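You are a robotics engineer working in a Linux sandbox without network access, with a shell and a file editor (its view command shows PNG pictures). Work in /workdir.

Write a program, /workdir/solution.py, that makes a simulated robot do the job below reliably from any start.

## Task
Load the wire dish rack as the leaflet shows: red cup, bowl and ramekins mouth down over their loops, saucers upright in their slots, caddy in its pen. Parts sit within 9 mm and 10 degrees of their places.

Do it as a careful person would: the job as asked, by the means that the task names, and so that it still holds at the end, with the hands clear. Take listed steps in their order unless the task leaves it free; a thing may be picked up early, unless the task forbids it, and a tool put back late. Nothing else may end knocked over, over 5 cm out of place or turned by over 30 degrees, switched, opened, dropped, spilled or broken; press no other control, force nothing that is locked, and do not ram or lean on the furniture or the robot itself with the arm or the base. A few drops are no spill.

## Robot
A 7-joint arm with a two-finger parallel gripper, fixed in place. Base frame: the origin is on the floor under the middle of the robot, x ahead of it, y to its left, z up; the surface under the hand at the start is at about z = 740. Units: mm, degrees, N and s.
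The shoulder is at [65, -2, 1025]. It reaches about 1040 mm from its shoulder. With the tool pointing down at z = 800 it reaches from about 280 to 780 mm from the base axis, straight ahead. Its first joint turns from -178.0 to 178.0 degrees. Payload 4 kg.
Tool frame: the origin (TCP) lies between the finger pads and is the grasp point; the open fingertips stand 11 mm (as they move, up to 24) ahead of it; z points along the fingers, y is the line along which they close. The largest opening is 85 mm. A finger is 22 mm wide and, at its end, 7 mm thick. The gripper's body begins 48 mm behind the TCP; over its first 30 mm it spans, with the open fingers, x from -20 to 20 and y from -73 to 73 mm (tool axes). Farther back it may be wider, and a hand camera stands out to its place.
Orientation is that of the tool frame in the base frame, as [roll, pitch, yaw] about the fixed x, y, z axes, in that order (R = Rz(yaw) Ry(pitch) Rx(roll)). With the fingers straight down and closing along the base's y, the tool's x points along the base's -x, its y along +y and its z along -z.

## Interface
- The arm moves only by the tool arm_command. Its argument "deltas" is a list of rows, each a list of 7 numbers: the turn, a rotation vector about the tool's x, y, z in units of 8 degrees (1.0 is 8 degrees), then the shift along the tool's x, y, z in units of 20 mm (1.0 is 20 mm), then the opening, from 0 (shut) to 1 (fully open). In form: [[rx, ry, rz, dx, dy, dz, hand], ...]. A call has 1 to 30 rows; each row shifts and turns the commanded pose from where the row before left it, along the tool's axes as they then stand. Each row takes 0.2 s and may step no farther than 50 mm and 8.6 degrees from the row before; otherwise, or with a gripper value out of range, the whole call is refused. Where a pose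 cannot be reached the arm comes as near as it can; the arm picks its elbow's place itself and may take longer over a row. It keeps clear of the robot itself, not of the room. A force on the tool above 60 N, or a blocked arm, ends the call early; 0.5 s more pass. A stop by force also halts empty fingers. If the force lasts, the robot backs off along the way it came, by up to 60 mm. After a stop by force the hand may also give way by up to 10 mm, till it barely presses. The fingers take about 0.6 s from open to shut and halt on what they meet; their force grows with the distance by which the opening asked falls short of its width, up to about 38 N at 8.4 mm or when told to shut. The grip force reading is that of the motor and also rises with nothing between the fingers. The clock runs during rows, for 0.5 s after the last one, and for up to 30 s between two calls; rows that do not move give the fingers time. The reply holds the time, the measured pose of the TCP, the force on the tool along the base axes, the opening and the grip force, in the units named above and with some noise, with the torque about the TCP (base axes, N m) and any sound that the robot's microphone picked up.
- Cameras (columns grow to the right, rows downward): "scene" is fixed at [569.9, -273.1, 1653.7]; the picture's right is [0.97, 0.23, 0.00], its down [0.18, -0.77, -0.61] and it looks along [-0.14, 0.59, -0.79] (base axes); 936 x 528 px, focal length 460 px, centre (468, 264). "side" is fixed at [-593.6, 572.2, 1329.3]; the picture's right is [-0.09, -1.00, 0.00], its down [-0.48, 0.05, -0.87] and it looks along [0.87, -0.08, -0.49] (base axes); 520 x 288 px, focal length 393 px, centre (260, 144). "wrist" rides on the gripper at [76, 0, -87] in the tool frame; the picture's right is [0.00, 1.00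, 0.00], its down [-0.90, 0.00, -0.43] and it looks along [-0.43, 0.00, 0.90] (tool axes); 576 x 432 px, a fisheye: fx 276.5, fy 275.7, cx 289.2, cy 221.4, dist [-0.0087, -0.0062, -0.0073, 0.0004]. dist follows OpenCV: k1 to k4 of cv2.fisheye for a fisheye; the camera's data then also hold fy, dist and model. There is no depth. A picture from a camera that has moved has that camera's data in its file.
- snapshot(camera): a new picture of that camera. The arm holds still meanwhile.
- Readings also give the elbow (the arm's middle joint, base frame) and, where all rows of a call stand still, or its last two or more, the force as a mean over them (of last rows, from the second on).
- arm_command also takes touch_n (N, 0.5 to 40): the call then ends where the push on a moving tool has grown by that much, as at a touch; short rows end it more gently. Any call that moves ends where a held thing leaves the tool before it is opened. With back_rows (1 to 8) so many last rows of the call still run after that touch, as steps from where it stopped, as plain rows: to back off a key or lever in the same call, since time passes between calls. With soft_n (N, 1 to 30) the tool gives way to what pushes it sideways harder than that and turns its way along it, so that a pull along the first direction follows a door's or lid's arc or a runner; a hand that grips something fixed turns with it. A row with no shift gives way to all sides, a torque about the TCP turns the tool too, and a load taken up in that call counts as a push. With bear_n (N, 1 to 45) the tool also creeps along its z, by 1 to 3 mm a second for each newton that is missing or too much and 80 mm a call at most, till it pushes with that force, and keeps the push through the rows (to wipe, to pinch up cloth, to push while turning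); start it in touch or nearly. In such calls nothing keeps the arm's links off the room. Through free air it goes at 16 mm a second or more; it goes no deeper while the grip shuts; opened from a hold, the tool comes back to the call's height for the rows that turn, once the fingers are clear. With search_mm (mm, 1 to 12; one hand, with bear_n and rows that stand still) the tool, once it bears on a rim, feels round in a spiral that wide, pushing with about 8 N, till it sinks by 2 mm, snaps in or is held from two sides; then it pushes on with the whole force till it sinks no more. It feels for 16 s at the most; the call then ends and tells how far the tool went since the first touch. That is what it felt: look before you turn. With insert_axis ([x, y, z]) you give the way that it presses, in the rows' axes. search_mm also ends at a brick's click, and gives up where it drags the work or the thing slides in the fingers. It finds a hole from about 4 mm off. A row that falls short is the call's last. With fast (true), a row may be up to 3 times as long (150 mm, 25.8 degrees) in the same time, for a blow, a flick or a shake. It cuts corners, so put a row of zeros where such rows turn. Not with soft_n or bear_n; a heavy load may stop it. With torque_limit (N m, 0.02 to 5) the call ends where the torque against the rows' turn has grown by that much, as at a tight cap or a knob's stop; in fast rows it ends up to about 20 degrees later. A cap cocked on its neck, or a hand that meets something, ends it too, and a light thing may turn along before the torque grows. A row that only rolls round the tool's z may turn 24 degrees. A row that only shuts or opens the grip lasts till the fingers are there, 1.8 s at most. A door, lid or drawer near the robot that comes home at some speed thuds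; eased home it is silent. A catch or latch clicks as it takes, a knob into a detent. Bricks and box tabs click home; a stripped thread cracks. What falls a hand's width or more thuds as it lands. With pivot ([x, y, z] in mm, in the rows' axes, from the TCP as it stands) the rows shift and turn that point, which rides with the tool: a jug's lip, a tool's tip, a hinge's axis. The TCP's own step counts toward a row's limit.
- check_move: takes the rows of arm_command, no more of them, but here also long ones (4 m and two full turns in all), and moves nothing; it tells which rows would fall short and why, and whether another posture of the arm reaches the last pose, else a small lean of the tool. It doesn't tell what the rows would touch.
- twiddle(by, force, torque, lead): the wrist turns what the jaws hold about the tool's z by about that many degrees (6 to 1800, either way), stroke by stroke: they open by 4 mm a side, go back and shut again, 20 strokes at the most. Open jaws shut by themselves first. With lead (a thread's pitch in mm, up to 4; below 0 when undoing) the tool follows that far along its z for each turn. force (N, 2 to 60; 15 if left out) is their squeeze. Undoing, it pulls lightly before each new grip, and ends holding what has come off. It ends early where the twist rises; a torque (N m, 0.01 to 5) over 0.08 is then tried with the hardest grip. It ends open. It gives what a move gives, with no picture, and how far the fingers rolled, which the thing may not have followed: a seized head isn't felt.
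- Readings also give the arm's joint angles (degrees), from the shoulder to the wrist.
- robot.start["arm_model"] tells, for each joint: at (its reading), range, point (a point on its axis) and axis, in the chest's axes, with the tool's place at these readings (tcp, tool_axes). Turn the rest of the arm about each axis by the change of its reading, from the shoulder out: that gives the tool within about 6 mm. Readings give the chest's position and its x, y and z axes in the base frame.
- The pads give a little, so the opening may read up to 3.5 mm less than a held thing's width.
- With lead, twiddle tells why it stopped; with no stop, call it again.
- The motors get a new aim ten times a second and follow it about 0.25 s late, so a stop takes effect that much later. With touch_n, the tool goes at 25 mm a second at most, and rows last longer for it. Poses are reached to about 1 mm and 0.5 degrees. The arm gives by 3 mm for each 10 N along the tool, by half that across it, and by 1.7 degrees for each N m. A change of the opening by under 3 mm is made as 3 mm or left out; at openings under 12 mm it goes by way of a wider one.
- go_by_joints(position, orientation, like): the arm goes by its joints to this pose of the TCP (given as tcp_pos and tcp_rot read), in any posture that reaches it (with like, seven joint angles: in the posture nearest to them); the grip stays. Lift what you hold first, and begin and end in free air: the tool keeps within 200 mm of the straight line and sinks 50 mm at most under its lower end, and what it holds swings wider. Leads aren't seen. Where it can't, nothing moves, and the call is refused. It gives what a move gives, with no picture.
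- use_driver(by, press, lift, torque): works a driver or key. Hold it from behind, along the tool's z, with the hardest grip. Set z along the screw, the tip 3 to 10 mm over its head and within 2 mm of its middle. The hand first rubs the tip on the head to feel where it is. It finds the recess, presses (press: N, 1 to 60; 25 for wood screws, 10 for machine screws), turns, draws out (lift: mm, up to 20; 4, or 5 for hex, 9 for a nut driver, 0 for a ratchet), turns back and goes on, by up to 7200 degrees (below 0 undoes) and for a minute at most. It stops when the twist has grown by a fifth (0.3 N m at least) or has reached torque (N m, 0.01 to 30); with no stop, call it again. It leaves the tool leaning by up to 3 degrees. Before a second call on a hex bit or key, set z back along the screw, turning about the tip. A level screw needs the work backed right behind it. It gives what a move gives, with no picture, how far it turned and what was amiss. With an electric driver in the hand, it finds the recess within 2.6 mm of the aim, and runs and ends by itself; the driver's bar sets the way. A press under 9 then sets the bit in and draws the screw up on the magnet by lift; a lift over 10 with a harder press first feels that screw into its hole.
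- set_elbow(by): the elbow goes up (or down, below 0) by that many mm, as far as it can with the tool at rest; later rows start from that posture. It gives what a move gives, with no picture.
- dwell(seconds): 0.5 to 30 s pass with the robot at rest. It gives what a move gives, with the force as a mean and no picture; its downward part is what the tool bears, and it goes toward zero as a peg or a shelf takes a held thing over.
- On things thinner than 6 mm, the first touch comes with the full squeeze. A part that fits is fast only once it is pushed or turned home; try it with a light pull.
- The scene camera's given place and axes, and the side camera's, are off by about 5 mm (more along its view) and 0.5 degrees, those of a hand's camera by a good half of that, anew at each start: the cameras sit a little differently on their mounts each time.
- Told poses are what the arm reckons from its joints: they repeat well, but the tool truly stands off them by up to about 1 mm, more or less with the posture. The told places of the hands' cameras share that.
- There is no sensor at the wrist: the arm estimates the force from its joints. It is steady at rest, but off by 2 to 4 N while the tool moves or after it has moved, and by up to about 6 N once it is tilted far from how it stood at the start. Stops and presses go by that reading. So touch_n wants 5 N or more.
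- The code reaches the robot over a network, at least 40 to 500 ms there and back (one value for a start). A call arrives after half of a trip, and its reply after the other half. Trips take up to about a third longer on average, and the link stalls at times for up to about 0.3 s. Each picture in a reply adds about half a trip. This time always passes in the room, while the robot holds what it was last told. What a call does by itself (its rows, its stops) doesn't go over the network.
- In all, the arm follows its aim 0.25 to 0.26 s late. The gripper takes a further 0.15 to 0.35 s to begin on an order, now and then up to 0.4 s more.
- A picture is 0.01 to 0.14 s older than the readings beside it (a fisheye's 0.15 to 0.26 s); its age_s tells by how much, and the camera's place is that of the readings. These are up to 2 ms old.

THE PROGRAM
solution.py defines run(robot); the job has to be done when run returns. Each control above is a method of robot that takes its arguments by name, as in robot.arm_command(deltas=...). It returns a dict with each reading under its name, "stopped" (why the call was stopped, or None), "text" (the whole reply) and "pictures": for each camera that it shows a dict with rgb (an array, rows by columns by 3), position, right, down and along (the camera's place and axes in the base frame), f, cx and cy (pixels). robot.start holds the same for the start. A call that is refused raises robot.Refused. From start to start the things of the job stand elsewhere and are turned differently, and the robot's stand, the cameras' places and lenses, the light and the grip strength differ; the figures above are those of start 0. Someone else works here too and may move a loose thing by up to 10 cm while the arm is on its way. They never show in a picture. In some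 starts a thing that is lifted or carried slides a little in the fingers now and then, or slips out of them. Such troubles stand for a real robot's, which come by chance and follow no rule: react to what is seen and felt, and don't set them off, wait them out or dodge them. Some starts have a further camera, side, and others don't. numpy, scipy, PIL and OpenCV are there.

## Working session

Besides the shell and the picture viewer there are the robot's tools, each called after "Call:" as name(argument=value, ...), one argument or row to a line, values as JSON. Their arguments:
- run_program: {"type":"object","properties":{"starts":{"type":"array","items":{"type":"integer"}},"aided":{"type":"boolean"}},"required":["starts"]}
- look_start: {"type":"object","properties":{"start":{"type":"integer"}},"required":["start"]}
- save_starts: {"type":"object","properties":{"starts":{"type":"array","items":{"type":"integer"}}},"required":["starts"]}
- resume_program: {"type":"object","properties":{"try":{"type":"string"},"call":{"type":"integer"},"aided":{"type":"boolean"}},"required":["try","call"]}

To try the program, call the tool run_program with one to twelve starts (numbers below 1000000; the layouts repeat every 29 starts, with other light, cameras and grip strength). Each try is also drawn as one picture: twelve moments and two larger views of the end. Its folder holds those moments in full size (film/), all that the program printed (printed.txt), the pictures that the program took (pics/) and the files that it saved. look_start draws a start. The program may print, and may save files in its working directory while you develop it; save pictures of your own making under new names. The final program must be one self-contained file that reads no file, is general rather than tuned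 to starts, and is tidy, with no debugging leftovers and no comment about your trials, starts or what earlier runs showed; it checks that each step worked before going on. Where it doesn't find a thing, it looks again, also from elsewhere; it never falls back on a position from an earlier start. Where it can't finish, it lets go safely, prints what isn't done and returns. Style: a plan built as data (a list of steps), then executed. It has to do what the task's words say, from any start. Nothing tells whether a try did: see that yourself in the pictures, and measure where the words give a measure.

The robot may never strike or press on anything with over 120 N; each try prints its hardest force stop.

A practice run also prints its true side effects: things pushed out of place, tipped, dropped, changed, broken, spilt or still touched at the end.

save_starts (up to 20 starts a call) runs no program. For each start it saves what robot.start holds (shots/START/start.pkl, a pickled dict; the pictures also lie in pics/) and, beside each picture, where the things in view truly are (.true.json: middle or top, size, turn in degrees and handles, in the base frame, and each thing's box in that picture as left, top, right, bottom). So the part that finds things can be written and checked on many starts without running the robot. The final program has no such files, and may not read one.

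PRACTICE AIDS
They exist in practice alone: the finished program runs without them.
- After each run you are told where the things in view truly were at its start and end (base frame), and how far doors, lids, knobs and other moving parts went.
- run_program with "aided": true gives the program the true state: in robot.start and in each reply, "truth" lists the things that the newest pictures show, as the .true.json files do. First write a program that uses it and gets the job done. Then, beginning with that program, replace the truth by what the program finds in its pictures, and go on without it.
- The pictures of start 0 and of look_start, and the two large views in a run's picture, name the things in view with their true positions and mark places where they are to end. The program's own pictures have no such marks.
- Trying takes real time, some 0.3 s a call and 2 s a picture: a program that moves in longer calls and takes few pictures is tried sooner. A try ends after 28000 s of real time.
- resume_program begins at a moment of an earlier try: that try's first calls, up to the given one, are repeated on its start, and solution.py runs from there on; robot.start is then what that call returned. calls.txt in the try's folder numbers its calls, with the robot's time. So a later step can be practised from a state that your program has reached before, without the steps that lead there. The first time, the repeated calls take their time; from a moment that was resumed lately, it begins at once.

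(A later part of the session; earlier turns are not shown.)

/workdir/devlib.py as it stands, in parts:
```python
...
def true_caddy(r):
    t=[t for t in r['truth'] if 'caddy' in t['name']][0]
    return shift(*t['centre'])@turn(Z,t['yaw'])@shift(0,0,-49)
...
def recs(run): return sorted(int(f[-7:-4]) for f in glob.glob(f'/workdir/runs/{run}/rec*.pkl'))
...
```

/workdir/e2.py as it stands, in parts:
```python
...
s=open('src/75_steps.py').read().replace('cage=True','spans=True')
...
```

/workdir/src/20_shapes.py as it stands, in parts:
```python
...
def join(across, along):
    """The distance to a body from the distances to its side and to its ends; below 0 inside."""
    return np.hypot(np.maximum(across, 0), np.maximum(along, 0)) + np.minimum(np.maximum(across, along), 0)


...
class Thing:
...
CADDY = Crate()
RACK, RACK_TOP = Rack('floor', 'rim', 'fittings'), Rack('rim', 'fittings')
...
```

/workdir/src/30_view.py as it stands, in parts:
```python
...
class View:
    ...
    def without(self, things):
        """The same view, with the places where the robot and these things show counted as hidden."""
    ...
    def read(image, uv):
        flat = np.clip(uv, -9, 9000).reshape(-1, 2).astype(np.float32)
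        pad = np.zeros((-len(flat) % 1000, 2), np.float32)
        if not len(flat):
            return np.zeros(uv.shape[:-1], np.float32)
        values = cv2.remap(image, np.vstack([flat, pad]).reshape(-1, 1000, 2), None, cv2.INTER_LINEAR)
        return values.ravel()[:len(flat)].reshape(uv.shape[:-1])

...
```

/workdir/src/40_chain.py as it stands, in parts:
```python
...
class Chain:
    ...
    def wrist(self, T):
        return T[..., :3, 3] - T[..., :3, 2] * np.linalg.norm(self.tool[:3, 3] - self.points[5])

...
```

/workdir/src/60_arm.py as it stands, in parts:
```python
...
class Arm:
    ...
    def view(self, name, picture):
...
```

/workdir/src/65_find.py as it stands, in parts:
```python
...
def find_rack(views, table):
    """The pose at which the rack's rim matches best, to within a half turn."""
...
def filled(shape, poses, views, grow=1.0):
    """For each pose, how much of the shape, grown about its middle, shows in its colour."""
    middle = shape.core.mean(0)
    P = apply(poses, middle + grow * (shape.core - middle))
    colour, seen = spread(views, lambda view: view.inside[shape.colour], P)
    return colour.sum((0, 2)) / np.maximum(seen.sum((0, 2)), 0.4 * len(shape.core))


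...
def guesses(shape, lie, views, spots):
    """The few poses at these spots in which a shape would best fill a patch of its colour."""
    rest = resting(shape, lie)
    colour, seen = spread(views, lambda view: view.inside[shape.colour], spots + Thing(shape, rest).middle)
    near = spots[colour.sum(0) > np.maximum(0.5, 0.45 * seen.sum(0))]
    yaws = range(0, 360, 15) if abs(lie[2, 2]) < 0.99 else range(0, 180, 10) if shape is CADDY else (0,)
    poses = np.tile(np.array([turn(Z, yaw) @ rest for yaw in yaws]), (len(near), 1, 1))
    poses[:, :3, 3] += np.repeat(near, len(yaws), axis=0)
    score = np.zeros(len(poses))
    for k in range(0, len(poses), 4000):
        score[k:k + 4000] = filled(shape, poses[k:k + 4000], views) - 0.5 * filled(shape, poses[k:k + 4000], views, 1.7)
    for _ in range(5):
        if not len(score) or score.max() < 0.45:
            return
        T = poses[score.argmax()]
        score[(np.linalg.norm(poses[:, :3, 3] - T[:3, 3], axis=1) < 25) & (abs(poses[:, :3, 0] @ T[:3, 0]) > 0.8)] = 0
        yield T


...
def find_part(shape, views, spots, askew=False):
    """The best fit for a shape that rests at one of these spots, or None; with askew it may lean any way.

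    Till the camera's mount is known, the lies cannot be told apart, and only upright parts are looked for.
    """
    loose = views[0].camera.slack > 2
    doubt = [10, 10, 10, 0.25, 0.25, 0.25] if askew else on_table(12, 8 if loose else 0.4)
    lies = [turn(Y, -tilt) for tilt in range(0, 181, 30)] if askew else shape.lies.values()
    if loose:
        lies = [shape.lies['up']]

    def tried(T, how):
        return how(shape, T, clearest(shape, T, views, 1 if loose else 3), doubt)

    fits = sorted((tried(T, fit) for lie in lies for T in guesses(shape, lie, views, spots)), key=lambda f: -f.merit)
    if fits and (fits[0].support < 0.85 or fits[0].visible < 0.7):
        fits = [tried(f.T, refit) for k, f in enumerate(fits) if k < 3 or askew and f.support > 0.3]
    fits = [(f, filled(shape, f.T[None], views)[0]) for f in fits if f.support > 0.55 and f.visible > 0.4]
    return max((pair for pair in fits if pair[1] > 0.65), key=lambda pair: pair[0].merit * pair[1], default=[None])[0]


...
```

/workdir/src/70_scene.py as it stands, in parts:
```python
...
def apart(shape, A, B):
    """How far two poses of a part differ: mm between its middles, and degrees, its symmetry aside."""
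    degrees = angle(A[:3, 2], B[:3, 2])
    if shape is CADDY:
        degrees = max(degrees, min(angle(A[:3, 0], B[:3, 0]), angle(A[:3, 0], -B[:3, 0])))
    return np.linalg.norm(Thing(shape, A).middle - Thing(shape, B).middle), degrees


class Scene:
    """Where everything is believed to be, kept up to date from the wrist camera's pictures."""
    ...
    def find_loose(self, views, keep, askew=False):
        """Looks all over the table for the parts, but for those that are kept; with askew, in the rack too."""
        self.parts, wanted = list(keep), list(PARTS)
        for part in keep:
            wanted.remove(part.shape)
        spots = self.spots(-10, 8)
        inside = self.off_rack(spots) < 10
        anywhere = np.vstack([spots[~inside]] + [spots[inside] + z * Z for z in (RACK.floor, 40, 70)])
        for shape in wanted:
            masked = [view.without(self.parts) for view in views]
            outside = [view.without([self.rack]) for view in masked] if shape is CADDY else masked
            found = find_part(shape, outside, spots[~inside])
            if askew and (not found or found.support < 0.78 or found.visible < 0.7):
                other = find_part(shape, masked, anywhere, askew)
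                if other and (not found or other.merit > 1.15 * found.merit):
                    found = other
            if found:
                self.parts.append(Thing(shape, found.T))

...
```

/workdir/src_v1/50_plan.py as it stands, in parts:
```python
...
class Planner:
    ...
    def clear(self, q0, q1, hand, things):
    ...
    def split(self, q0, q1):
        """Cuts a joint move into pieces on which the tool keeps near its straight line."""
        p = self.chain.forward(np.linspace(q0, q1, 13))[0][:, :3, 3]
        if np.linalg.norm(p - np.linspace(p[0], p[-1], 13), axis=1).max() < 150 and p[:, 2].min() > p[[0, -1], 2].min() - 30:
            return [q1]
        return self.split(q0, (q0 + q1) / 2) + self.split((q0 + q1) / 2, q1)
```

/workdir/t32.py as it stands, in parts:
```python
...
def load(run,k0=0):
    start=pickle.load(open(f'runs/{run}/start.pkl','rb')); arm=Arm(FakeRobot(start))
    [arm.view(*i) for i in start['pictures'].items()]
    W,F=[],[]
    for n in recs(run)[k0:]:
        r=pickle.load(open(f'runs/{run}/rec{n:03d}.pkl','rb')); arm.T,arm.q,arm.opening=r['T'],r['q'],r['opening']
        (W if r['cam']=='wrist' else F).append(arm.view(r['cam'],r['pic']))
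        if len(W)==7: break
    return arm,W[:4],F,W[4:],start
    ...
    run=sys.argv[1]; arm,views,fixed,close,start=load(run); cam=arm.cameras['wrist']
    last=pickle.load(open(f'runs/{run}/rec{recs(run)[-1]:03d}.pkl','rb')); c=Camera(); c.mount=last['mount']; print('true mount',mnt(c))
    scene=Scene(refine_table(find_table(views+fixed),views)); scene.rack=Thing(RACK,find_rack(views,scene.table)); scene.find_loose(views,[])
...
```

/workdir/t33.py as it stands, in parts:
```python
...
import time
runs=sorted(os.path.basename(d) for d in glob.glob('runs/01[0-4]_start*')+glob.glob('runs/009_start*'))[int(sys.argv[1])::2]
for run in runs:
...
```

View /workdir/v/a.png

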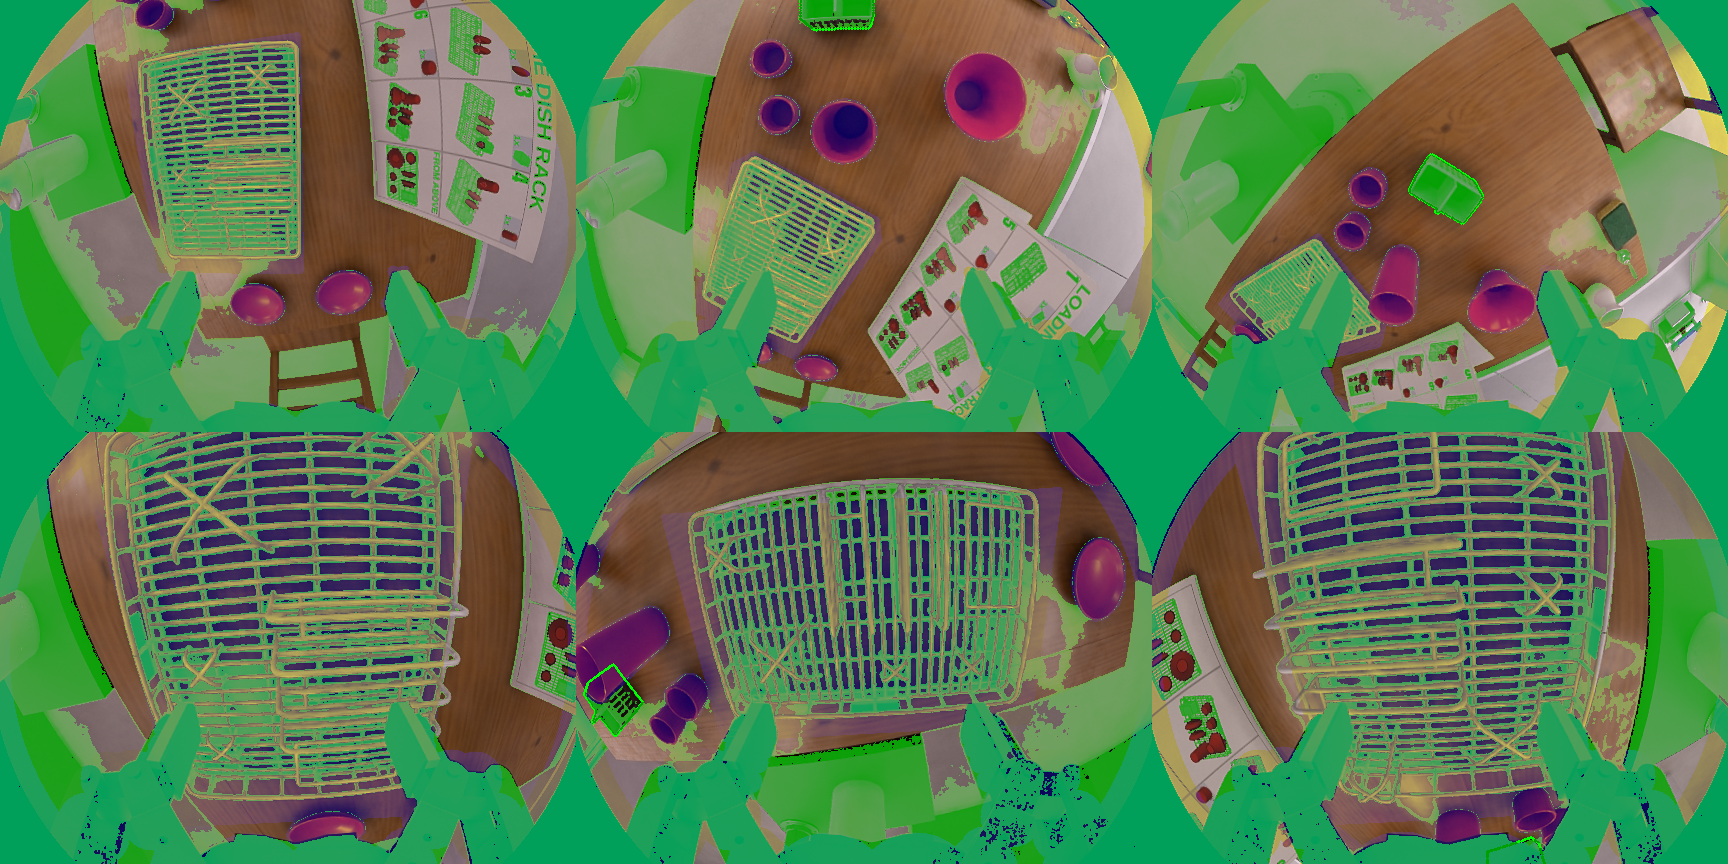

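```bash
cd /workdir; python - <<'E'
p='src/70_scene.py'; s=open(p).read()
old="""            outside = [view.without([self.rack]) for view in masked] if shape is CADDY else masked
"""
new="""            outside = [view.without(self.parts + [self.rack]) for view in views] if shape is CADDY else masked
"""
assert old in s; open(p,'w').write(s.replace(old,new))
E
cat > t35.py <<'E'
from t32 import *
import devlib
runs=sorted(os.path.basename(d) for d in glob.glob('runs/01[0-4]_start*')+glob.glob('runs/009_start*'))[int(sys.argv[1])::2]
_g=devlib.guesses; G=[]
def guesses(shape,lie,views,spots):
    out=list(_g(shape,lie,views,spots))
    if shape is CADDY and lie[2,2]>.99: G.append([(T,filled(shape,T[None],views)[0]-.5*filled(shape,T[None],views,1.7)[0]) for T in out])
    return out
devlib.guesses=guesses
for run in runs:
    try: arm,views,fixed,close,start=load(run)
    except Exception as e: continue
    cam=arm.cameras['wrist']; G.clear()
    last=pickle.load(open(f'runs/{run}/rec{recs(run)[-1]:03d}.pkl','rb'))
    tr=None
    for n in recs(run)[:4]:
        r=pickle.load(open(f'runs/{run}/rec{n:03d}.pkl','rb'))
        if any('caddy' in t['name'] for t in r['truth']): tr=true_caddy(r)
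    scene=Scene(last['table']); scene.rack=Thing(RACK,find_rack(views,scene.table)); scene.find_loose(views,[])
    cam.mount=last['mount']; cam.slack=1.0; scene.find_loose(views+close,[])
    out=[]
    for g in G:
        ok=[np.linalg.norm((T-tr)[:2,3])<20 and abs(T[:3,0]@tr[:3,0])>.9 for T,_ in g]
        far=[s for T,s in g if np.linalg.norm((T-tr)[:2,3])>60]
        out.append((f'r{ok.index(True)} {g[ok.index(True)][1]:.2f}' if any(ok) else 'MISS')+f'/{max(far,default=0):.2f}')
    c=[p for p in scene.parts if p.shape is CADDY]
    print(run[:3],run[9:],*out,len(scene.parts),'%.1f %.1f'%apart(CADDY,c[0].T,tr) if c else 'none',flush=True)
E
(OMP_NUM_THREADS=1 timeout 560 python t35.py 0 > o1.txt 2>&1 & OMP_NUM_THREADS=1 timeout 560 python t35.py 1 > o2.txt 2>&1; wait); paste o1.txt o2.txt | cut -c1-140 | head -40
```

```text
009 0 r0 0.80/0.66 r0 0.73/0.64 7 1.7 1.0	009 1 r0 0.81/0.66 r0 0.74/0.65 7 1.8 0.5
009 12 r0 0.84/0.76 r0 0.79/0.71 7 2.1 1.0	009 15 r0 0.82/0.65 r0 0.81/0.66 7 1.3 0.1
009 18 r0 0.84/0.74 r0 0.74/0.72 7 0.8 0.2	009 21 r0 0.79/0.67 r0 0.77/0.66 7 0.7 0.3
009 23 r0 0.83/0.74 r0 0.80/0.64 7 0.9 0.1	009 24 r0 0.82/0.62 r0 0.77/0.63 7 1.1 0.3
009 27 r0 0.82/0.77 r0 0.76/0.67 7 0.6 0.2	009 5 r0 0.79/0.74 r0 0.75/0.74 7 0.4 0.5
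009 7 r0 0.80/0.65 r0 0.76/0.67 7 0.8 0.4	009 9 r0 0.78/0.75 r0 0.76/0.68 7 0.6 0.7
010 31 r0 0.76/0.62 r0 0.73/0.64 7 0.7 0.2	010 33 r0 0.82/0.63 r0 0.78/0.67 7 0.8 0.5
010 35 r0 0.84/0.78 r0 0.77/0.71 7 1.1 0.8	010 37 r1 0.83/0.85 r2 0.77/0.84 7 1.4 0.0
010 39 r0 0.80/0.65 r0 0.72/0.00 7 0.8 0.7	010 40 r0 0.81/0.69 r0 0.75/0.64 7 1.6 0.6
010 42 r0 0.81/0.00 r0 0.78/0.64 7 0.3 0.0	010 43 r0 0.82/0.00 r0 0.76/0.64 7 1.8 0.9
010 45 r0 0.81/0.68 r0 0.76/0.64 7 1.6 0.8	010 46 r0 0.84/0.68 r0 0.77/0.00 7 2.0 0.4
010 49 r0 0.84/0.73 r0 0.78/0.63 7 1.1 0.7	010 51 r0 0.82/0.70 r0 0.79/0.68 7 1.2 1.1
011 58 r0 0.83/0.67 r0 0.77/0.64 7 1.8 0.2	011 61 r0 0.81/0.79 r0 0.73/0.70 7 1.9 0.7
011 63 r0 0.81/0.72 r0 0.77/0.70 7 1.6 0.4	011 65 r0 0.80/0.00 r0 0.77/0.66 7 0.7 0.5
011 77 r0 0.79/0.00 r0 0.78/0.00 7 0.6 0.6	011 73 r0 0.83/0.65 r0 0.78/0.64 7 0.7 0.5
011 83 r0 0.77/0.62 r0 0.75/0.64 7 1.4 0.9	011 81 r0 0.82/0.69 r0 0.81/0.68 7 2.4 0.1
011 85 r0 0.82/0.76 r0 0.77/0.74 7 0.4 0.7	011 84 r0 0.80/0.64 r0 0.71/0.63 7 0.4 0.8
012 58 r0 0.79/0.66 r0 0.76/0.64 7 1.1 0.1	011 86 r0 0.84/0.73 r0 0.76/0.65 7 0.9 1.1
012 65 r0 0.79/0.67 r0 0.77/0.67 7 0.9 0.3	012 61 r0 0.81/0.78 r0 0.73/0.69 7 0.9 0.4
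013 58 r0 0.80/0.67 r0 0.78/0.64 7 1.8 0.5	012 86 r0 0.85/0.74 r0 0.77/0.72 7 0.9 0.6
013 61 r0 0.81/0.76 r0 0.73/0.69 7 0.8 0.6	013 59 r0 0.81/0.61 r0 0.74/0.00 7 1.7 0.6
013 67 r0 0.83/0.73 r0 0.78/0.67 7 0.8 0.4	013 65 r0 0.78/0.66 r0 0.76/0.66 7 0.2 0.5
013 76 r0 0.80/0.70 r0 0.73/0.68 7 0.9 0.3	013 70 r0 0.85/0.81 r0 0.80/0.67 7 1.2 1.6
013 82 r0 0.80/0.66 r0 0.76/0.65 7 0.7 0.2	013 79 r0 0.78/0.69 r1 0.70/0.73 7 1.2 0.1
014 56 r0 0.81/0.70 r0 0.78/0.64 7 0.3 0.5	013 86 r0 0.84/0.65 r0 0.76/0.69 7 1.1 0.7
014 87 r0 0.82/0.68 r0 0.76/0.61 7 1.0 0.1	014 80 r0 0.78/0.71 r0 0.79/0.67 7 0.4 0.8
014 94 r0 0.80/0.69 r0 0.79/0.66 7 1.3 0.3	014 93 r1 0.82/0.85 r0 0.79/0.73 7 2.3 0.6
	014 96 r0 0.85/0.72 r0 0.72/0.68 7 0.5 0.8
```

```bash
cd /workdir; python - <<'E'
p='src/65_find.py'; s=open(p).read()
old="""    for _ in range(5):
        if not len(score)"""
new="""    for _ in range(10 if shape is CADDY else 5):
        if not len(score)"""
assert old in s; s=s.replace(old,new)
old="""    fits = [(f, filled(shape, f.T[None], views)[0]) for f in fits if f.support > 0.55 and f.visible > 0.4]
"""
new="""    fits = [f for f in fits if np.linalg.norm((spots - Thing(shape, f.T).middle)[:, :2], axis=1).min() < 20]
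    fits = [(f, filled(shape, f.T[None], views)[0]) for f in fits if f.support > 0.55 and f.visible > 0.4]
"""
assert old in s; s=s.replace(old,new)
open(p,'w').write(s)
E
cat t17.py | head -30; (OMP_NUM_THREADS=1 timeout 570 python t17.py 0 > o1.txt 2>&1 & OMP_NUM_THREADS=1 timeout 570 python t17.py 1 > o2.txt 2>&1; wait); cat o1.txt o2.txt | cut -c1-170 | head -50
```

```text
from devlib import *
import time
CASES=[('011_start67',93,105),('011_start67',108,120),('011_start67',128,142),('011_start67',270,282),('009_start15',312,328),('009_start9',79,92),('008_start5',405,440),('008_start12',113,135),('009_start0',176,193),('009_start27',277,294),('011_start73',33,52),('009_start15',62,85),('010_start31',54,72)]
for run,a,b in CASES[int(sys.argv[1])::2]:
    R=[rec(run,n) for n in recs(run) if a<=n<=b][:7]; s=scene_of(R[-1]); views=[r['view'] for r in R]; t=time.time()
    s.follow_rack(views[-3:])
    seated=[p for p in s.parts if any(p.shape is st.shape and apart(p.shape,p.T,s.rack.T@st.seat)[0]<7.5 and apart(p.shape,p.T,s.rack.T@st.seat)[1]<8.5 for st in PLAN)]
    s.find_loose(views,[] if len(sys.argv)>2 else [p for p in seated if s.confirm(p,views[-3:])],True)
    tr={(t['name'],tuple(t['centre'])):t for r in R for t in r['truth']}.values(); out=[]
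    for p in s.parts:
        c=[t for t in tr if t['name'].endswith(p.shape.name)]
        if not c: out.append(f'{p.shape.name} FALSE'); continue
        t_=min(c,key=lambda t:np.linalg.norm(p.middle-t['centre'])); out.append(f"{p.shape.name[:3]} {np.linalg.norm(p.middle-t_['centre']):.1f} {angle(p.T[:3,2],Z):.0f}/{t_.get('tilt')}")
    print(run,R[0]['n'],len(R),'%.0fs'%(time.time()-t),len(s.parts),' | '.join(out),flush=True)
011_start67 93 7 35s 7 sau 1.9 87/86 | sau 2.1 87/86 | bow 1.2 0/0 | cup 0.8 0/0 | ram 0.6 0/0 | ram 1.5 0/0 | cad 0.7 2/0
011_start67 130 7 34s 7 sau 1.4 86/86 | sau 1.6 86/86 | bow 1.3 0/0 | cup 0.7 0/0 | ram 0.6 0/0 | ram 1.4 0/0 | cad 0.6 1/0
009_start15 316 7 3s 7 sau 1.3 86/86 | bow 1.5 180/180 | cup 1.1 180/180 | sau 1.5 86/86 | ram 0.9 179/180 | cad 1.5 0/0 | ram 1.2 53/56
008_start5 405 7 40s 6 sau 0.9 86/86 | sau 6.1 84/86 | cad 1.5 1/0 | bow 5.9 164/163 | ram 6.4 0/0 | ram 350.2 7/0
009_start0 180 7 4s 7 cup 1.9 180/180 | sau 2.8 88/87 | sau 2.6 88/88 | cad 2.2 1/0 | bow 2.9 68/67 | ram 1.1 0/0 | ram 1.0 0/0
011_start73 38 7 13s 7 bow 0.9 0/0 | cup 0.6 0/0 | sau 1.2 0/0 | sau 0.5 0/0 | ram 0.5 0/0 | ram 0.7 0/0 | cad 1.0 0/0
010_start31 59 7 11s 7 sau 1.9 86/86 | bow 1.3 0/0 | cup 0.4 0/0 | sau 0.7 0/0 | ram 1.1 0/0 | ram 0.3 0/0 | cad 0.5 0/0
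011_start67 108 7 67s 7 sau 1.4 86/86 | sau 1.8 87/86 | bow 1.4 0/0 | cup 1.3 0/0 | ram 1.3 0/0 | ram 1.2 0/0 | cad 1.3 2/0
011_start67 270 7 68s 7 sau 1.6 86/86 | sau 1.6 87/86 | bow 1.4 0/0 | cup 2.5 88/88 | ram 1.2 0/0 | ram 2.2 0/0 | cad 1.0 1/0
009_start9 80 7 10s 7 sau 1.9 87/86 | sau 1.4 86/86 | bow 1.2 0/0 | cup 0.5 0/0 | ram 1.8 0/0 | ram 0.7 0/0 | cad 0.8 0/0
008_start12 113 7 11s 7 sau 1.0 86/86 | sau 1.4 87/86 | bow 1.0 0/0 | cup 1.0 0/0 | ram 1.5 0/0 | ram 0.9 0/0 | cad 0.8 88/88
009_start27 283 6 1s 7 bow 1.0 180/180 | cup 0.8 180/180 | sau 1.4 88/88 | sau 0.8 87/86 | cad 1.0 1/0 | ram 1.0 180/180 | ram 0.5 85/85
009_start15 65 7 11s 7 sau 1.7 87/86 | bow 1.6 0/0 | cup 1.0 0/0 | sau 1.0 0/0 | ram 1.5 0/0 | ram 0.7 0/0 | cad 2.1 0/0
```

```bash
cd /workdir; cp -r src src_v6; cat src/*.py > solution.py; python -c "
import solution; print(len(open('solution.py').read().splitlines()), solution.run)"; grep -n -i -E "truth|open\(|pickle|debug|trial" solution.py | head; awk 'length>120' solution.py | wc -l; rm -rf __pycache__
```

```text
1779 <function run at 0x7f687f5acfe0>
0
```

Call:
run_program(
  starts=[100,101,102,103,104,105,106,107,108,109,110,111],
)

```text
start 100: the program ran to its end; ended at 505 s after 306 calls; force stops 0; side effects: none; picture: runs/015_start100/film.png
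truly, at the start (base frame, mm): wire dish rack middle [422.0, -184.0, 782.0], turned -99.0 degrees; red cup middle [544.0, 121.0, 813.0], turned -78.0 degrees; red bowl middle [691.0, 307.0, 785.0], turned 2.0 degrees; red ramekin middle [416.0, 99.0, 761.0], turned 178.0 degrees; red saucer middle [363.0, -514.0, 753.0], turned 25.0 degrees; red ramekin middle [343.0, 201.0, 761.0], turned 170.0 degrees; red saucer middle [560.0, -528.0, 753.0], turned -127.0 degrees; spoon caddy middle [444.0, 322.0, 789.0], turned -91.0 degrees; rack leaflet middle [747.0, -117.0, 873.0], turned -99.0 degrees
truly, at the end (base frame, mm): wire dish rack middle [422.0, -184.0, 782.0], turned -99.0 degrees; red cup middle [513.0, -70.0, 825.0], turned 121.0 degrees; red bowl middle [391.0, -75.0, 797.0], turned -165.0 degrees; red ramekin middle [343.0, -198.0, 773.0], turned -99.0 degrees; red saucer middle [464.0, -242.0, 807.0], turned 167.0 degrees; red ramekin middle [330.0, -288.0, 773.0], turned 91.0 degrees; red saucer middle [478.0, -178.0, 808.0], turned -13.0 degrees; spoon caddy middle [453.0, -324.0, 801.0], turned -99.0 degrees; rack leaflet middle [747.0, -117.0, 873.0], turned -99.0 degrees
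The rack is loaded.

start 101: the program ran to its end; ended at 747 s after 448 calls; force stops 0; side effects: none; picture: runs/015_start101/film.png
truly, at the start (base frame, mm): wire dish rack middle [422.0, -175.0, 782.0], turned -88.0 degrees; red cup middle [299.0, 97.0, 813.0], turned 169.0 degrees; red bowl middle [566.0, 246.0, 785.0], turned -44.0 degrees; red ramekin middle [421.0, 73.0, 761.0], turned -172.0 degrees; red saucer middle [371.0, -536.0, 753.0], turned -90.0 degrees; red ramekin middle [390.0, 188.0, 761.0], turned 174.0 degrees; red saucer middle [600.0, -523.0, 753.0], turned -104.0 degrees; spoon caddy middle [391.0, 321.0, 789.0], turned 43.0 degrees; rack leaflet middle [764.0, -102.0, 873.0], turned -93.0 degrees
truly, at the end (base frame, mm): wire dish rack middle [422.0, -175.0, 782.0], turned -88.0 degrees; red cup middle [488.0, -45.0, 825.0], turned 84.0 degrees; red bowl middle [370.0, -74.0, 797.0], turned 118.0 degrees; red ramekin middle [347.0, -204.0, 773.0], turned 66.0 degrees; red saucer middle [471.0, -159.0, 808.0], turned 1.0 degrees; red ramekin middle [350.0, -293.0, 773.0], turned 131.0 degrees; red saucer middle [477.0, -224.0, 808.0], turned 2.0 degrees; spoon caddy middle [479.0, -306.0, 801.0], turned 92.0 degrees; rack leaflet middle [765.0, -103.0, 873.0], turned -93.0 degrees
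The caddy slid in the fingers; putting it back for a new grip.
Looking again: the caddy slipped out of the fingers
The caddy slid in the fingers; putting it back for a new grip.
Looking again: the cup slipped out of the fingers
Looking again: the ramekin slipped out of the fingers
The rack is loaded.

start 102: the program ran to its end; ended at 560 s after 336 calls; force stops 0; side effects: none; picture: runs/015_start102/film.png
truly, at the start (base frame, mm): wire dish rack middle [475.0, 226.0, 782.0], turned -48.0 degrees; red cup middle [341.0, 464.0, 813.0], turned -171.0 degrees; red bowl middle [189.0, 666.0, 785.0], turned -35.0 degrees; red ramekin middle [266.0, 379.0, 761.0], turned -128.0 degrees; red saucer middle [618.0, -42.0, 753.0], turned -166.0 degrees; red ramekin middle [170.0, 470.0, 761.0], turned -150.0 degrees; red saucer middle [753.0, 96.0, 753.0], turned -169.0 degrees; spoon caddy middle [35.0, 567.0, 789.0], turned -135.0 degrees; rack leaflet middle [642.0, 445.0, 873.0], turned -44.0 degrees
truly, at the end (base frame, mm): wire dish rack middle [475.0, 226.0, 782.0], turned -48.0 degrees; red cup middle [445.0, 368.0, 825.0], turned -109.0 degrees; red bowl middle [370.0, 269.0, 797.0], turned -66.0 degrees; red ramekin middle [437.0, 156.0, 773.0], turned 138.0 degrees; red saucer middle [506.0, 273.0, 808.0], turned -136.0 degrees; red ramekin middle [497.0, 90.0, 773.0], turned -18.0 degrees; red saucer middle [547.0, 222.0, 807.0], turned -136.0 degrees; spoon caddy middle [602.0, 161.0, 801.0], turned 132.0 degrees; rack leaflet middle [642.0, 445.0, 873.0], turned -44.0 degrees
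Looking again: the bowl slipped out of the fingers
The rack is loaded.

start 103: the program ran to its end; ended at 610 s after 374 calls; force stops 0; side effects: none; picture: runs/015_start103/film.png
truly, at the start (base frame, mm): wire dish rack middle [436.0, -237.0, 782.0], turned -90.0 degrees; red cup middle [627.0, 49.0, 813.0], turned -7.0 degrees; red bowl middle [617.0, 239.0, 785.0], turned -8.0 degrees; red ramekin middle [384.0, 12.0, 761.0], turned -157.0 degrees; red saucer middle [374.0, -569.0, 753.0], turned -143.0 degrees; red ramekin middle [369.0, 113.0, 761.0], turned 162.0 degrees; red saucer middle [558.0, -583.0, 753.0], turned 1.0 degrees; spoon caddy middle [434.0, 282.0, 789.0], turned 160.0 degrees
truly, at the end (base frame, mm): wire dish rack middle [436.0, -237.0, 782.0], turned -90.0 degrees; red cup middle [508.0, -114.0, 825.0], turned 20.0 degrees; red bowl middle [391.0, -134.0, 797.0], turned 85.0 degrees; red ramekin middle [362.0, -260.0, 773.0], turned 55.0 degrees; red saucer middle [490.0, -223.0, 807.0], turned -8.0 degrees; red ramekin middle [360.0, -351.0, 773.0], turned 114.0 degrees; red saucer middle [486.0, -288.0, 808.0], turned 160.0 degrees; spoon caddy middle [485.0, -370.0, 801.0], turned 90.0 degrees; rack leaflet middle [719.0, -276.0, 873.0], turned -94.0 degrees
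Looking again: the bowl slipped out of the fingers
Looking again: the bowl slipped out of the fingers
The rack is loaded.

start 104: the program ran to its end; ended at 511 s after 304 calls; force stops 0; side effects: none; picture: runs/015_start104/film.png
truly, at the start (base frame, mm): wire dish rack middle [476.0, -163.0, 782.0], turned -91.0 degrees; red cup middle [519.0, 95.0, 813.0], turned 28.0 degrees; red bowl middle [597.0, 289.0, 785.0], turned -157.0 degrees; red ramekin middle [384.0, 142.0, 761.0], turned 157.0 degrees; red saucer middle [399.0, -482.0, 753.0], turned -8.0 degrees; red ramekin middle [367.0, 259.0, 761.0], turned -142.0 degrees; red saucer middle [599.0, -461.0, 753.0], turned -82.0 degrees; spoon caddy middle [399.0, 379.0, 789.0], turned 33.0 degrees; rack leaflet middle [794.0, -99.0, 873.0], turned -97.0 degrees
truly, at the end (base frame, mm): wire dish rack middle [476.0, -163.0, 782.0], turned -91.0 degrees; red cup middle [552.0, -41.0, 825.0], turned 166.0 degrees; red bowl middle [432.0, -60.0, 797.0], turned 153.0 degrees; red ramekin middle [401.0, -186.0, 773.0], turned -162.0 degrees; red saucer middle [526.0, -151.0, 808.0], turned 3.0 degrees; red ramekin middle [399.0, -278.0, 773.0], turned 71.0 degrees; red saucer middle [529.0, -216.0, 808.0], turned -2.0 degrees; spoon caddy middle [522.0, -298.0, 801.0], turned -92.0 degrees; rack leaflet middle [794.0, -99.0, 873.0], turned -97.0 degrees
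The rack is loaded.

start 105: the program ran to its end; ended at 569 s after 329 calls; force stops 0; side effects: none; picture: runs/015_start105/film.png
truly, at the start (base frame, mm): wire dish rack middle [480.0, -104.0, 782.0], turned -88.0 degrees; red cup middle [611.0, 301.0, 813.0], turned 122.0 degrees; red bowl middle [521.0, 458.0, 785.0], turned 78.0 degrees; red ramekin middle [417.0, 197.0, 761.0], turned -159.0 degrees; red saucer middle [384.0, -421.0, 753.0], turned 17.0 degrees; red ramekin middle [423.0, 312.0, 761.0], turned 177.0 degrees; red saucer middle [580.0, -422.0, 753.0], turned -78.0 degrees; spoon caddy middle [322.0, 418.0, 789.0], turned -82.0 degrees; rack leaflet middle [751.0, -60.0, 873.0], turned -89.0 degrees
truly, at the end (base frame, mm): wire dish rack middle [480.0, -104.0, 782.0], turned -88.0 degrees; red cup middle [548.0, 23.0, 825.0], turned -152.0 degrees; red bowl middle [429.0, -2.0, 797.0], turned -140.0 degrees; red ramekin middle [406.0, -132.0, 773.0], turned 94.0 degrees; red saucer middle [535.0, -152.0, 807.0], turned 175.0 degrees; red ramekin middle [408.0, -222.0, 773.0], turned 167.0 degrees; red saucer middle [534.0, -87.0, 808.0], turned 2.0 degrees; spoon caddy middle [538.0, -234.0, 801.0], turned -88.0 degrees; rack leaflet middle [751.0, -60.0, 873.0], turned -89.0 degrees
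Looking again: the saucer is not where it was
The rack is loaded.

start 106: the program ran to its end; ended at 476 s after 300 calls; force stops 0; side effects: none; picture: runs/015_start106/film.png
truly, at the start (base frame, mm): wire dish rack middle [456.0, -138.0, 782.0], turned -85.0 degrees; red cup middle [705.0, 145.0, 813.0], turned -74.0 degrees; red bowl middle [576.0, 327.0, 785.0], turned 28.0 degrees; red ramekin middle [388.0, 143.0, 761.0], turned -170.0 degrees; red saucer middle [362.0, -464.0, 753.0], turned 84.0 degrees; red ramekin middle [383.0, 230.0, 761.0], turned -179.0 degrees; red saucer middle [553.0, -443.0, 753.0], turned -93.0 degrees; spoon caddy middle [379.0, 337.0, 789.0], turned -37.0 degrees; rack leaflet middle [789.0, -174.0, 873.0], turned -90.0 degrees
truly, at the end (base frame, mm): wire dish rack middle [456.0, -138.0, 782.0], turned -85.0 degrees; red cup middle [517.0, -8.0, 825.0], turned 73.0 degrees; red bowl middle [400.0, -40.0, 797.0], turned -114.0 degrees; red ramekin middle [383.0, -171.0, 773.0], turned 161.0 degrees; red saucer middle [506.0, -120.0, 808.0], turned -177.0 degrees; red ramekin middle [391.0, -259.0, 773.0], turned 173.0 degrees; red saucer middle [511.0, -184.0, 808.0], turned 3.0 degrees; spoon caddy middle [518.0, -266.0, 801.0], turned -85.0 degrees; rack leaflet middle [789.0, -174.0, 873.0], turned -90.0 degrees
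The rack is loaded.

start 107: the program ran to its end; ended at 527 s after 298 calls; force stops 0; side effects: none; picture: runs/015_start107/film.png
truly, at the start (base frame, mm): wire dish rack middle [437.0, -89.0, 782.0], turned -82.0 degrees; red cup middle [563.0, 182.0, 813.0], turned 22.0 degrees; red bowl middle [490.0, 354.0, 785.0], turned 110.0 degrees; red ramekin middle [313.0, 170.0, 761.0], turned 169.0 degrees; red saucer middle [346.0, -422.0, 753.0], turned -60.0 degrees; red ramekin middle [314.0, 292.0, 761.0], turned 179.0 degrees; red saucer middle [521.0, -431.0, 753.0], turned 111.0 degrees; spoon caddy middle [336.0, 409.0, 789.0], turned -35.0 degrees; rack leaflet middle [713.0, -209.0, 873.0], turned -90.0 degrees
truly, at the end (base frame, mm): wire dish rack middle [437.0, -89.0, 782.0], turned -82.0 degrees; red cup middle [492.0, 45.0, 825.0], turned -85.0 degrees; red bowl middle [377.0, 6.0, 797.0], turned 63.0 degrees; red ramekin middle [366.0, -125.0, 773.0], turned -155.0 degrees; red saucer middle [485.0, -68.0, 808.0], turned 8.0 degrees; red ramekin middle [379.0, -214.0, 773.0], turned 179.0 degrees; red saucer middle [497.0, -131.0, 807.0], turned -172.0 degrees; spoon caddy middle [509.0, -213.0, 801.0], turned -82.0 degrees; rack leaflet middle [713.0, -209.0, 873.0], turned -90.0 degrees
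The rack is loaded.

start 108: the program ran to its end; ended at 669 s after 369 calls; force stops 0; side effects: none; picture: runs/015_start108/film.png
truly, at the start (base frame, mm): wire dish rack middle [394.0, -101.0, 782.0], turned -100.0 degrees; red cup middle [449.0, 205.0, 813.0], turned 54.0 degrees; red bowl middle [614.0, 323.0, 785.0], turned -48.0 degrees; red ramekin middle [337.0, 185.0, 761.0], turned 167.0 degrees; red saucer middle [371.0, -421.0, 753.0], turned -145.0 degrees; red ramekin middle [295.0, 268.0, 761.0], turned 173.0 degrees; red saucer middle [558.0, -427.0, 753.0], turned -74.0 degrees; spoon caddy middle [371.0, 375.0, 789.0], turned 110.0 degrees; rack leaflet middle [747.0, -28.0, 873.0], turned -93.0 degrees
truly, at the end (base frame, mm): wire dish rack middle [394.0, -101.0, 782.0], turned -100.0 degrees; red cup middle [485.0, 9.0, 825.0], turned -56.0 degrees; red bowl middle [366.0, 8.0, 797.0], turned -105.0 degrees; red ramekin middle [314.0, -112.0, 773.0], turned 164.0 degrees; red saucer middle [438.0, -161.0, 808.0], turned -15.0 degrees; red ramekin middle [298.0, -200.0, 773.0], turned 151.0 degrees; red saucer middle [450.0, -98.0, 808.0], turned -11.0 degrees; spoon caddy middle [420.0, -241.0, 801.0], turned 80.0 degrees; rack leaflet middle [747.0, -28.0, 873.0], turned -93.0 degrees
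Looking again: the ramekin does not come down in its place
The rack is loaded.

start 109: the program ran to its end; ended at 522 s after 294 calls; force stops 0; side effects: none; picture: runs/015_start109/film.png
truly, at the start (base frame, mm): wire dish rack middle [378.0, 267.0, 782.0], turned 134.0 degrees; red cup middle [263.0, 637.0, 813.0], turned -97.0 degrees; red bowl middle [236.0, 820.0, 785.0], turned 126.0 degrees; red ramekin middle [188.0, 416.0, 761.0], turned -145.0 degrees; red saucer middle [580.0, 6.0, 753.0], turned -108.0 degrees; red ramekin middle [119.0, 547.0, 761.0], turned -146.0 degrees; red saucer middle [657.0, 167.0, 753.0], turned -48.0 degrees; spoon caddy middle [-10.0, 541.0, 789.0], turned -44.0 degrees
truly, at the end (base frame, mm): wire dish rack middle [378.0, 267.0, 782.0], turned 134.0 degrees; red cup middle [414.0, 128.0, 825.0], turned 56.0 degrees; red bowl middle [484.0, 228.0, 797.0], turned -160.0 degrees; red ramekin middle [414.0, 337.0, 773.0], turned -10.0 degrees; red saucer middle [351.0, 222.0, 808.0], turned -142.0 degrees; red ramekin middle [354.0, 403.0, 773.0], turned -46.0 degrees; red saucer middle [303.0, 266.0, 808.0], turned -140.0 degrees; spoon caddy middle [248.0, 328.0, 801.0], turned -45.0 degrees; rack leaflet middle [733.0, 416.0, 873.0], turned -60.0 degrees
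The rack is loaded.

start 110: the program ran to its end; ended at 907 s after 544 calls; force stops 0; side effects: none; picture: runs/015_start110/film.png
truly, at the start (base frame, mm): wire dish rack middle [438.0, -165.0, 782.0], turned -5.0 degrees; red cup middle [721.0, 134.0, 813.0], turned -136.0 degrees; red bowl middle [645.0, 300.0, 785.0], turned -99.0 degrees; red ramekin middle [367.0, 139.0, 761.0], turned -145.0 degrees; red saucer middle [347.0, -437.0, 753.0], turned -142.0 degrees; red ramekin middle [363.0, 265.0, 761.0], turned -173.0 degrees; red saucer middle [569.0, -483.0, 753.0], turned -3.0 degrees; spoon caddy middle [416.0, 372.0, 789.0], turned 5.0 degrees
truly, at the end (base frame, mm): wire dish rack middle [438.0, -165.0, 782.0], turned -5.0 degrees; red cup middle [321.0, -82.0, 825.0], turned 123.0 degrees; red bowl middle [332.0, -204.0, 797.0], turned -27.0 degrees; red ramekin middle [456.0, -242.0, 773.0], turned 97.0 degrees; red saucer middle [494.0, -119.0, 808.0], turned 86.0 degrees; red ramekin middle [546.0, -251.0, 773.0], turned -105.0 degrees; red saucer middle [429.0, -111.0, 807.0], turned -97.0 degrees; spoon caddy middle [575.0, -125.0, 801.0], turned 175.0 degrees; rack leaflet middle [810.0, -204.0, 873.0], turned -91.0 degrees
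Looking again: the cup slipped out of the fingers
Looking again: the ramekin slipped out of the fingers
Looking again: the ramekin does not come down in its place
Looking again: the ramekin does not come down in its place
Looking again: the ramekin does not come down in its place
Looking again: the ramekin does not come down in its place
The rack is loaded.

start 111: the program ran to its end; ended at 551 s after 337 calls; force stops 0; side effects: none; picture: runs/015_start111/film.png
truly, at the start (base frame, mm): wire dish rack middle [438.0, -227.0, 782.0], turned -176.0 degrees; red cup middle [579.0, 27.0, 813.0], turned 20.0 degrees; red bowl middle [628.0, 187.0, 785.0], turned 55.0 degrees; red ramekin middle [348.0, 98.0, 761.0], turned 153.0 degrees; red saucer middle [356.0, -474.0, 753.0], turned -6.0 degrees; red ramekin middle [424.0, 199.0, 761.0], turned 178.0 degrees; red saucer middle [523.0, -544.0, 753.0], turned 119.0 degrees; spoon caddy middle [325.0, 335.0, 789.0], turned -45.0 degrees
truly, at the end (base frame, mm): wire dish rack middle [438.0, -227.0, 782.0], turned -176.0 degrees; red cup middle [569.0, -292.0, 825.0], turned -112.0 degrees; red bowl middle [538.0, -173.0, 797.0], turned 157.0 degrees; red ramekin middle [407.0, -154.0, 773.0], turned -145.0 degrees; red saucer middle [391.0, -281.0, 808.0], turned -57.0 degrees; red ramekin middle [317.0, -160.0, 773.0], turned -124.0 degrees; red saucer middle [455.0, -277.0, 808.0], turned 94.0 degrees; spoon caddy middle [309.0, -289.0, 801.0], turned -176.0 degrees; rack leaflet middle [778.0, -211.0, 873.0], turned -92.0 degrees
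Looking again: the bowl slipped out of the fingers
The rack is loaded.
```

```bash
cd /workdir; ls runs/015_start110 | head; cat > meas.py <<'E'
import sys, numpy as np
SEATS=dict(cup=[(-125,73,85)],bowl=[(-103,-48,56.5)],ram=[(25,-75,33),(115,-75,33)],sau=[(50,52,68.5),(-15.3,52,68.5)],cad=[(133,52,61)])
for line in sys.stdin:
    if not line.strip(): continue
    v=[float(x) for x in line.split()]; n,rx,ry,yaw=v[:4]; P=np.reshape(v[4:25],(7,3)); cy=v[25]
    c,s=np.cos(np.radians(yaw)),np.sin(np.radians(yaw)); d=P-[rx,ry,740]; L=np.c_[c*d[:,0]+s*d[:,1],-s*d[:,0]+c*d[:,1],d[:,2]]
    e=[(k,min(np.linalg.norm(p-q) for q in SEATS[k])) for k,p in zip('cup bowl ram sau ram sau cad'.split(),L)]
    print(int(n),' '.join(f'{k} {x:.1f}' for k,x in e),'caddy yaw',abs((cy-yaw+90)%180-90),'max %.1f'%max(x for _,x in e))
E
cat > v/m015.txt <<'E'
100 422 -184 -99 513 -70 825 391 -75 797 343 -198 773 464 -242 807 330 -288 773 478 -178 808 453 -324 801 -99
101 422 -175 -88 488 -45 825 370 -74 797 347 -204 773 471 -159 808 350 -293 773 477 -224 808 479 -306 801 92
102 475 226 -48 445 368 825 370 269 797 437 156 773 506 273 808 497 90 773 547 222 807 602 161 801 132
103 436 -237 -90 508 -114 825 391 -134 797 362 -260 773 490 -223 807 360 -351 773 486 -288 808 485 -370 801 90
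104 476 -163 -91 552 -41 825 432 -60 797 401 -186 773 526 -151 808 399 -278 773 529 -216 808 522 -298 801 -92
105 480 -104 -88 548 23 825 429 -2 797 406 -132 773 535 -152 807 408 -222 773 534 -87 808 538 -234 801 -88
106 456 -138 -85 517 -8 825 400 -40 797 383 -171 773 506 -120 808 391 -259 773 511 -184 808 518 -266 801 -85
107 437 -89 -82 492 45 825 377 6 797 366 -125 773 485 -68 808 379 -214 773 497 -131 807 509 -213 801 -82
108 394 -101 -100 485 9 825 366 8 797 314 -112 773 438 -161 808 298 -200 773 450 -98 808 420 -241 801 80
109 378 267 134 414 128 825 484 228 797 414 337 773 351 222 808 354 403 773 303 266 808 248 328 801 -45
110 438 -165 -5 321 -82 825 332 -204 797 456 -242 773 494 -119 808 546 -251 773 429 -111 807 575 -125 801 175
111 438 -227 -176 569 -292 825 538 -173 797 407 -154 773 391 -281 808 317 -160 773 455 -277 808 309 -289 801 -176
E
python meas.py < v/m015.txt
```

```text
calls.txt
film
film.png
pics
printed.txt
solution.py
100 cup 2.1 bowl 0.6 ram 1.5 sau 2.2 ram 2.1 sau 2.5 cad 0.7 caddy yaw 0.0 max 2.5
101 cup 3.6 bowl 0.7 ram 1.7 sau 2.7 ram 1.2 sau 1.6 cad 0.4 caddy yaw 0.0 max 3.6
102 cup 0.7 bowl 1.6 ram 1.6 sau 2.8 ram 0.9 sau 2.2 cad 1.1 caddy yaw 0.0 max 2.8
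103 cup 2.2 bowl 3.0 ram 2.2 sau 2.8 ram 1.4 sau 2.3 cad 3.0 caddy yaw 0.0 max 3.0
104 cup 1.9 bowl 2.4 ram 0.8 sau 3.3 ram 1.3 sau 2.9 cad 3.8 caddy yaw 1.0 max 3.8
105 cup 0.8 bowl 1.1 ram 0.4 sau 2.0 ram 1.2 sau 2.6 cad 1.8 caddy yaw 0.0 max 2.6
106 cup 1.2 bowl 1.0 ram 1.6 sau 1.9 ram 0.3 sau 1.5 cad 1.4 caddy yaw 0.0 max 1.9
107 cup 0.1 bowl 2.0 ram 0.8 sau 2.0 ram 0.7 sau 2.2 cad 2.1 caddy yaw 0.0 max 2.2
108 cup 2.6 bowl 1.7 ram 1.9 sau 2.3 ram 2.5 sau 3.7 cad 2.1 caddy yaw 0.0 max 3.7
109 cup 2.3 bowl 1.8 ram 0.6 sau 2.2 ram 2.3 sau 3.0 cad 1.5 caddy yaw 1.0 max 3.0
110 cup 1.3 bowl 0.9 ram 0.4 sau 2.3 ram 1.3 sau 2.4 cad 0.2 caddy yaw 0.0 max 2.4
111 cup 1.5 bowl 1.3 ram 0.8 sau 1.6 ram 1.1 sau 2.1 cad 0.9 caddy yaw 0.0 max 2.1
```

View /workdir/runs/015_start110/film.png

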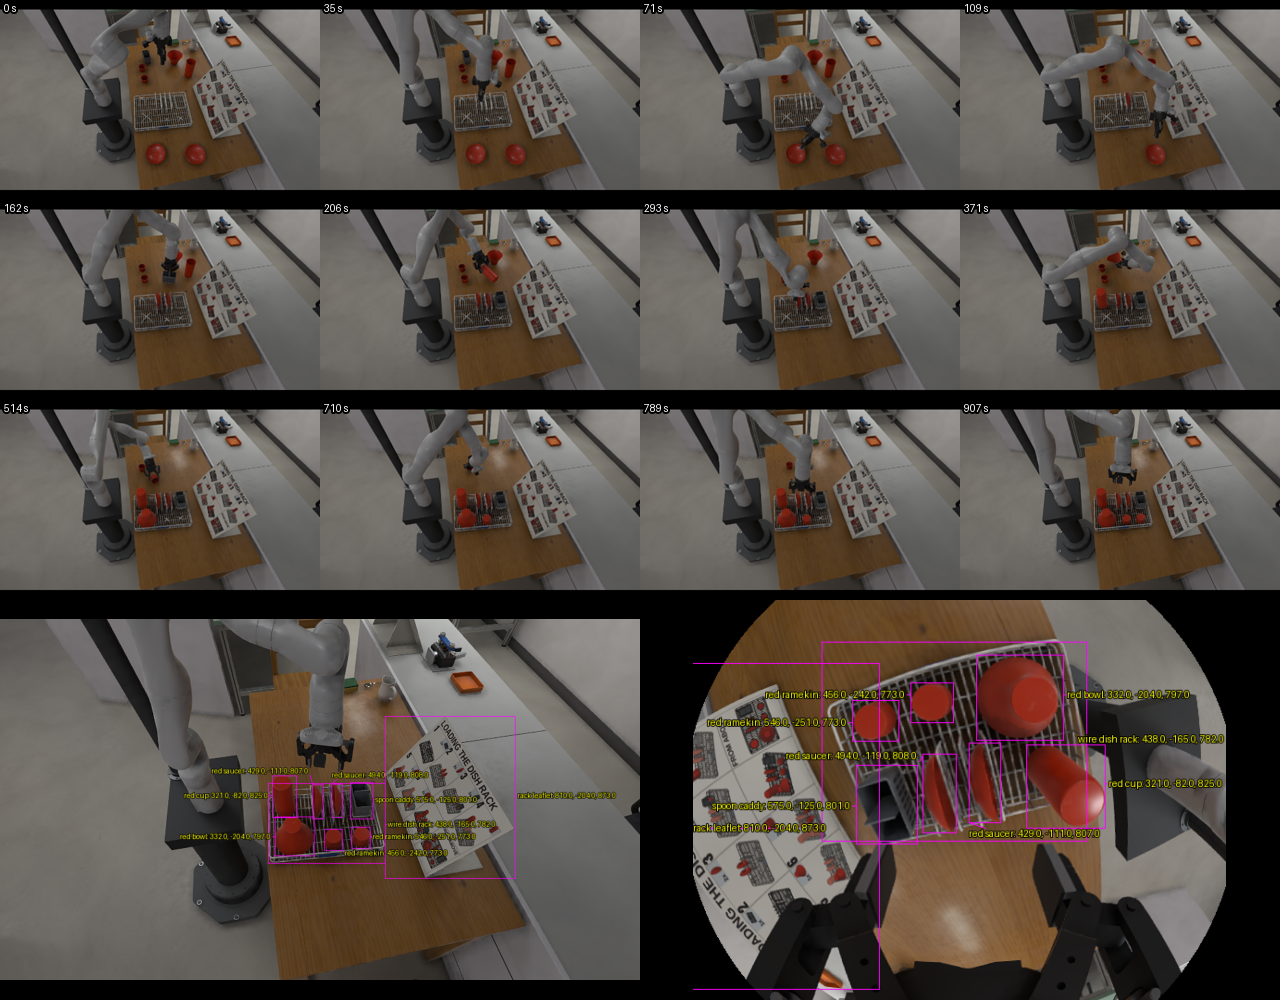

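```bash
cd /workdir; cat > ends.py <<'E'
import sys,glob,numpy as np,cv2
from PIL import Image
ims=[]
for d in sorted(glob.glob(f'runs/{sys.argv[1]}_start*')):
    f=sorted(glob.glob(d+'/pics/*wrist.png'),key=lambda p:int(p.split('/')[-1].split('_')[0]))[-2]
    im=np.array(Image.open(f).convert('RGB'))[:340].copy(); cv2.putText(im,d.split('start')[1],(5,24),0,.8,(255,255,0),2); ims.append(im)
while len(ims)%3: ims.append(ims[0]*0)
Image.fromarray(np.vstack([np.hstack(ims[k:k+3]) for k in range(0,len(ims),3)])).save('v/b.png')
E
python ends.py 015; ls runs/015_start110/pics | wc -l; ls runs/015_start110/pics | tail -4; awk '{printf "%s", substr($4,1,1)} NR%100==0 {print ""}' runs/015_start110/calls.txt; echo;  awk '{printf "%s", substr($4,1,1)} NR%100==0 {print ""}' runs/015_start108/calls.txt
```

```text
408
592_wrist.json
592_wrist.png
594_wrist.json
594_wrist.png
ggsgsgsgsssgsggsggsggsasasaasggggsaasaasgggsasasaasgggsaasaasgggsasasaasgggsaasaasggsasasaasggggsaas
asaasasasaasggggsaasasasaasgagsgsgsgsgsgsgsgsasasaasggsaasaasgsasasaasgggsaasasagggsasasaasgggggsaas
asasaasgggggsaasaasggsasasaasgaaaaagsgsgsgsgsgsgsggsasasaasgggsaasasasaaasggggsaasasasaasggggsaasaas
gggsasasaasggggsaasasaasasaasasaasasaasasaasasaasasasgsaasasaasasaasasaasasaasasaasasaasasasgsaasasa
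asasaasasaasasaasasaasasaasasasgsaasasaasasaasasaasasaasasaasasaasasaaaaaagsgsgsgsgsgsgsgsasasaasggg
saasasasaasggggsaasasasaasgggsaasaasggsgsgsa
agsgsgsgsssgsggsggsgggsasagsasasaasgggggggsaasaasgggsasasaasgggggsaasaasggsasasaasgggggggsaasaasgggs
asasaasgggsaasasasaaasgggggsaasasasaasggsaasaasgsasasaasggsaasasagggsasasaasggggsaasasasaasgggsaasaa
sggsasasaasgggsaasasasaaasggggsaasasasaasgggsaasaasggsasasaasggggsaasasaasasaasasaasasaasasaasasaasa
sasgsaasasaaaagsgsgsgsgsgsgsggsasasaasgggsaasasasaasgggsaasaasgsgsgsa
```

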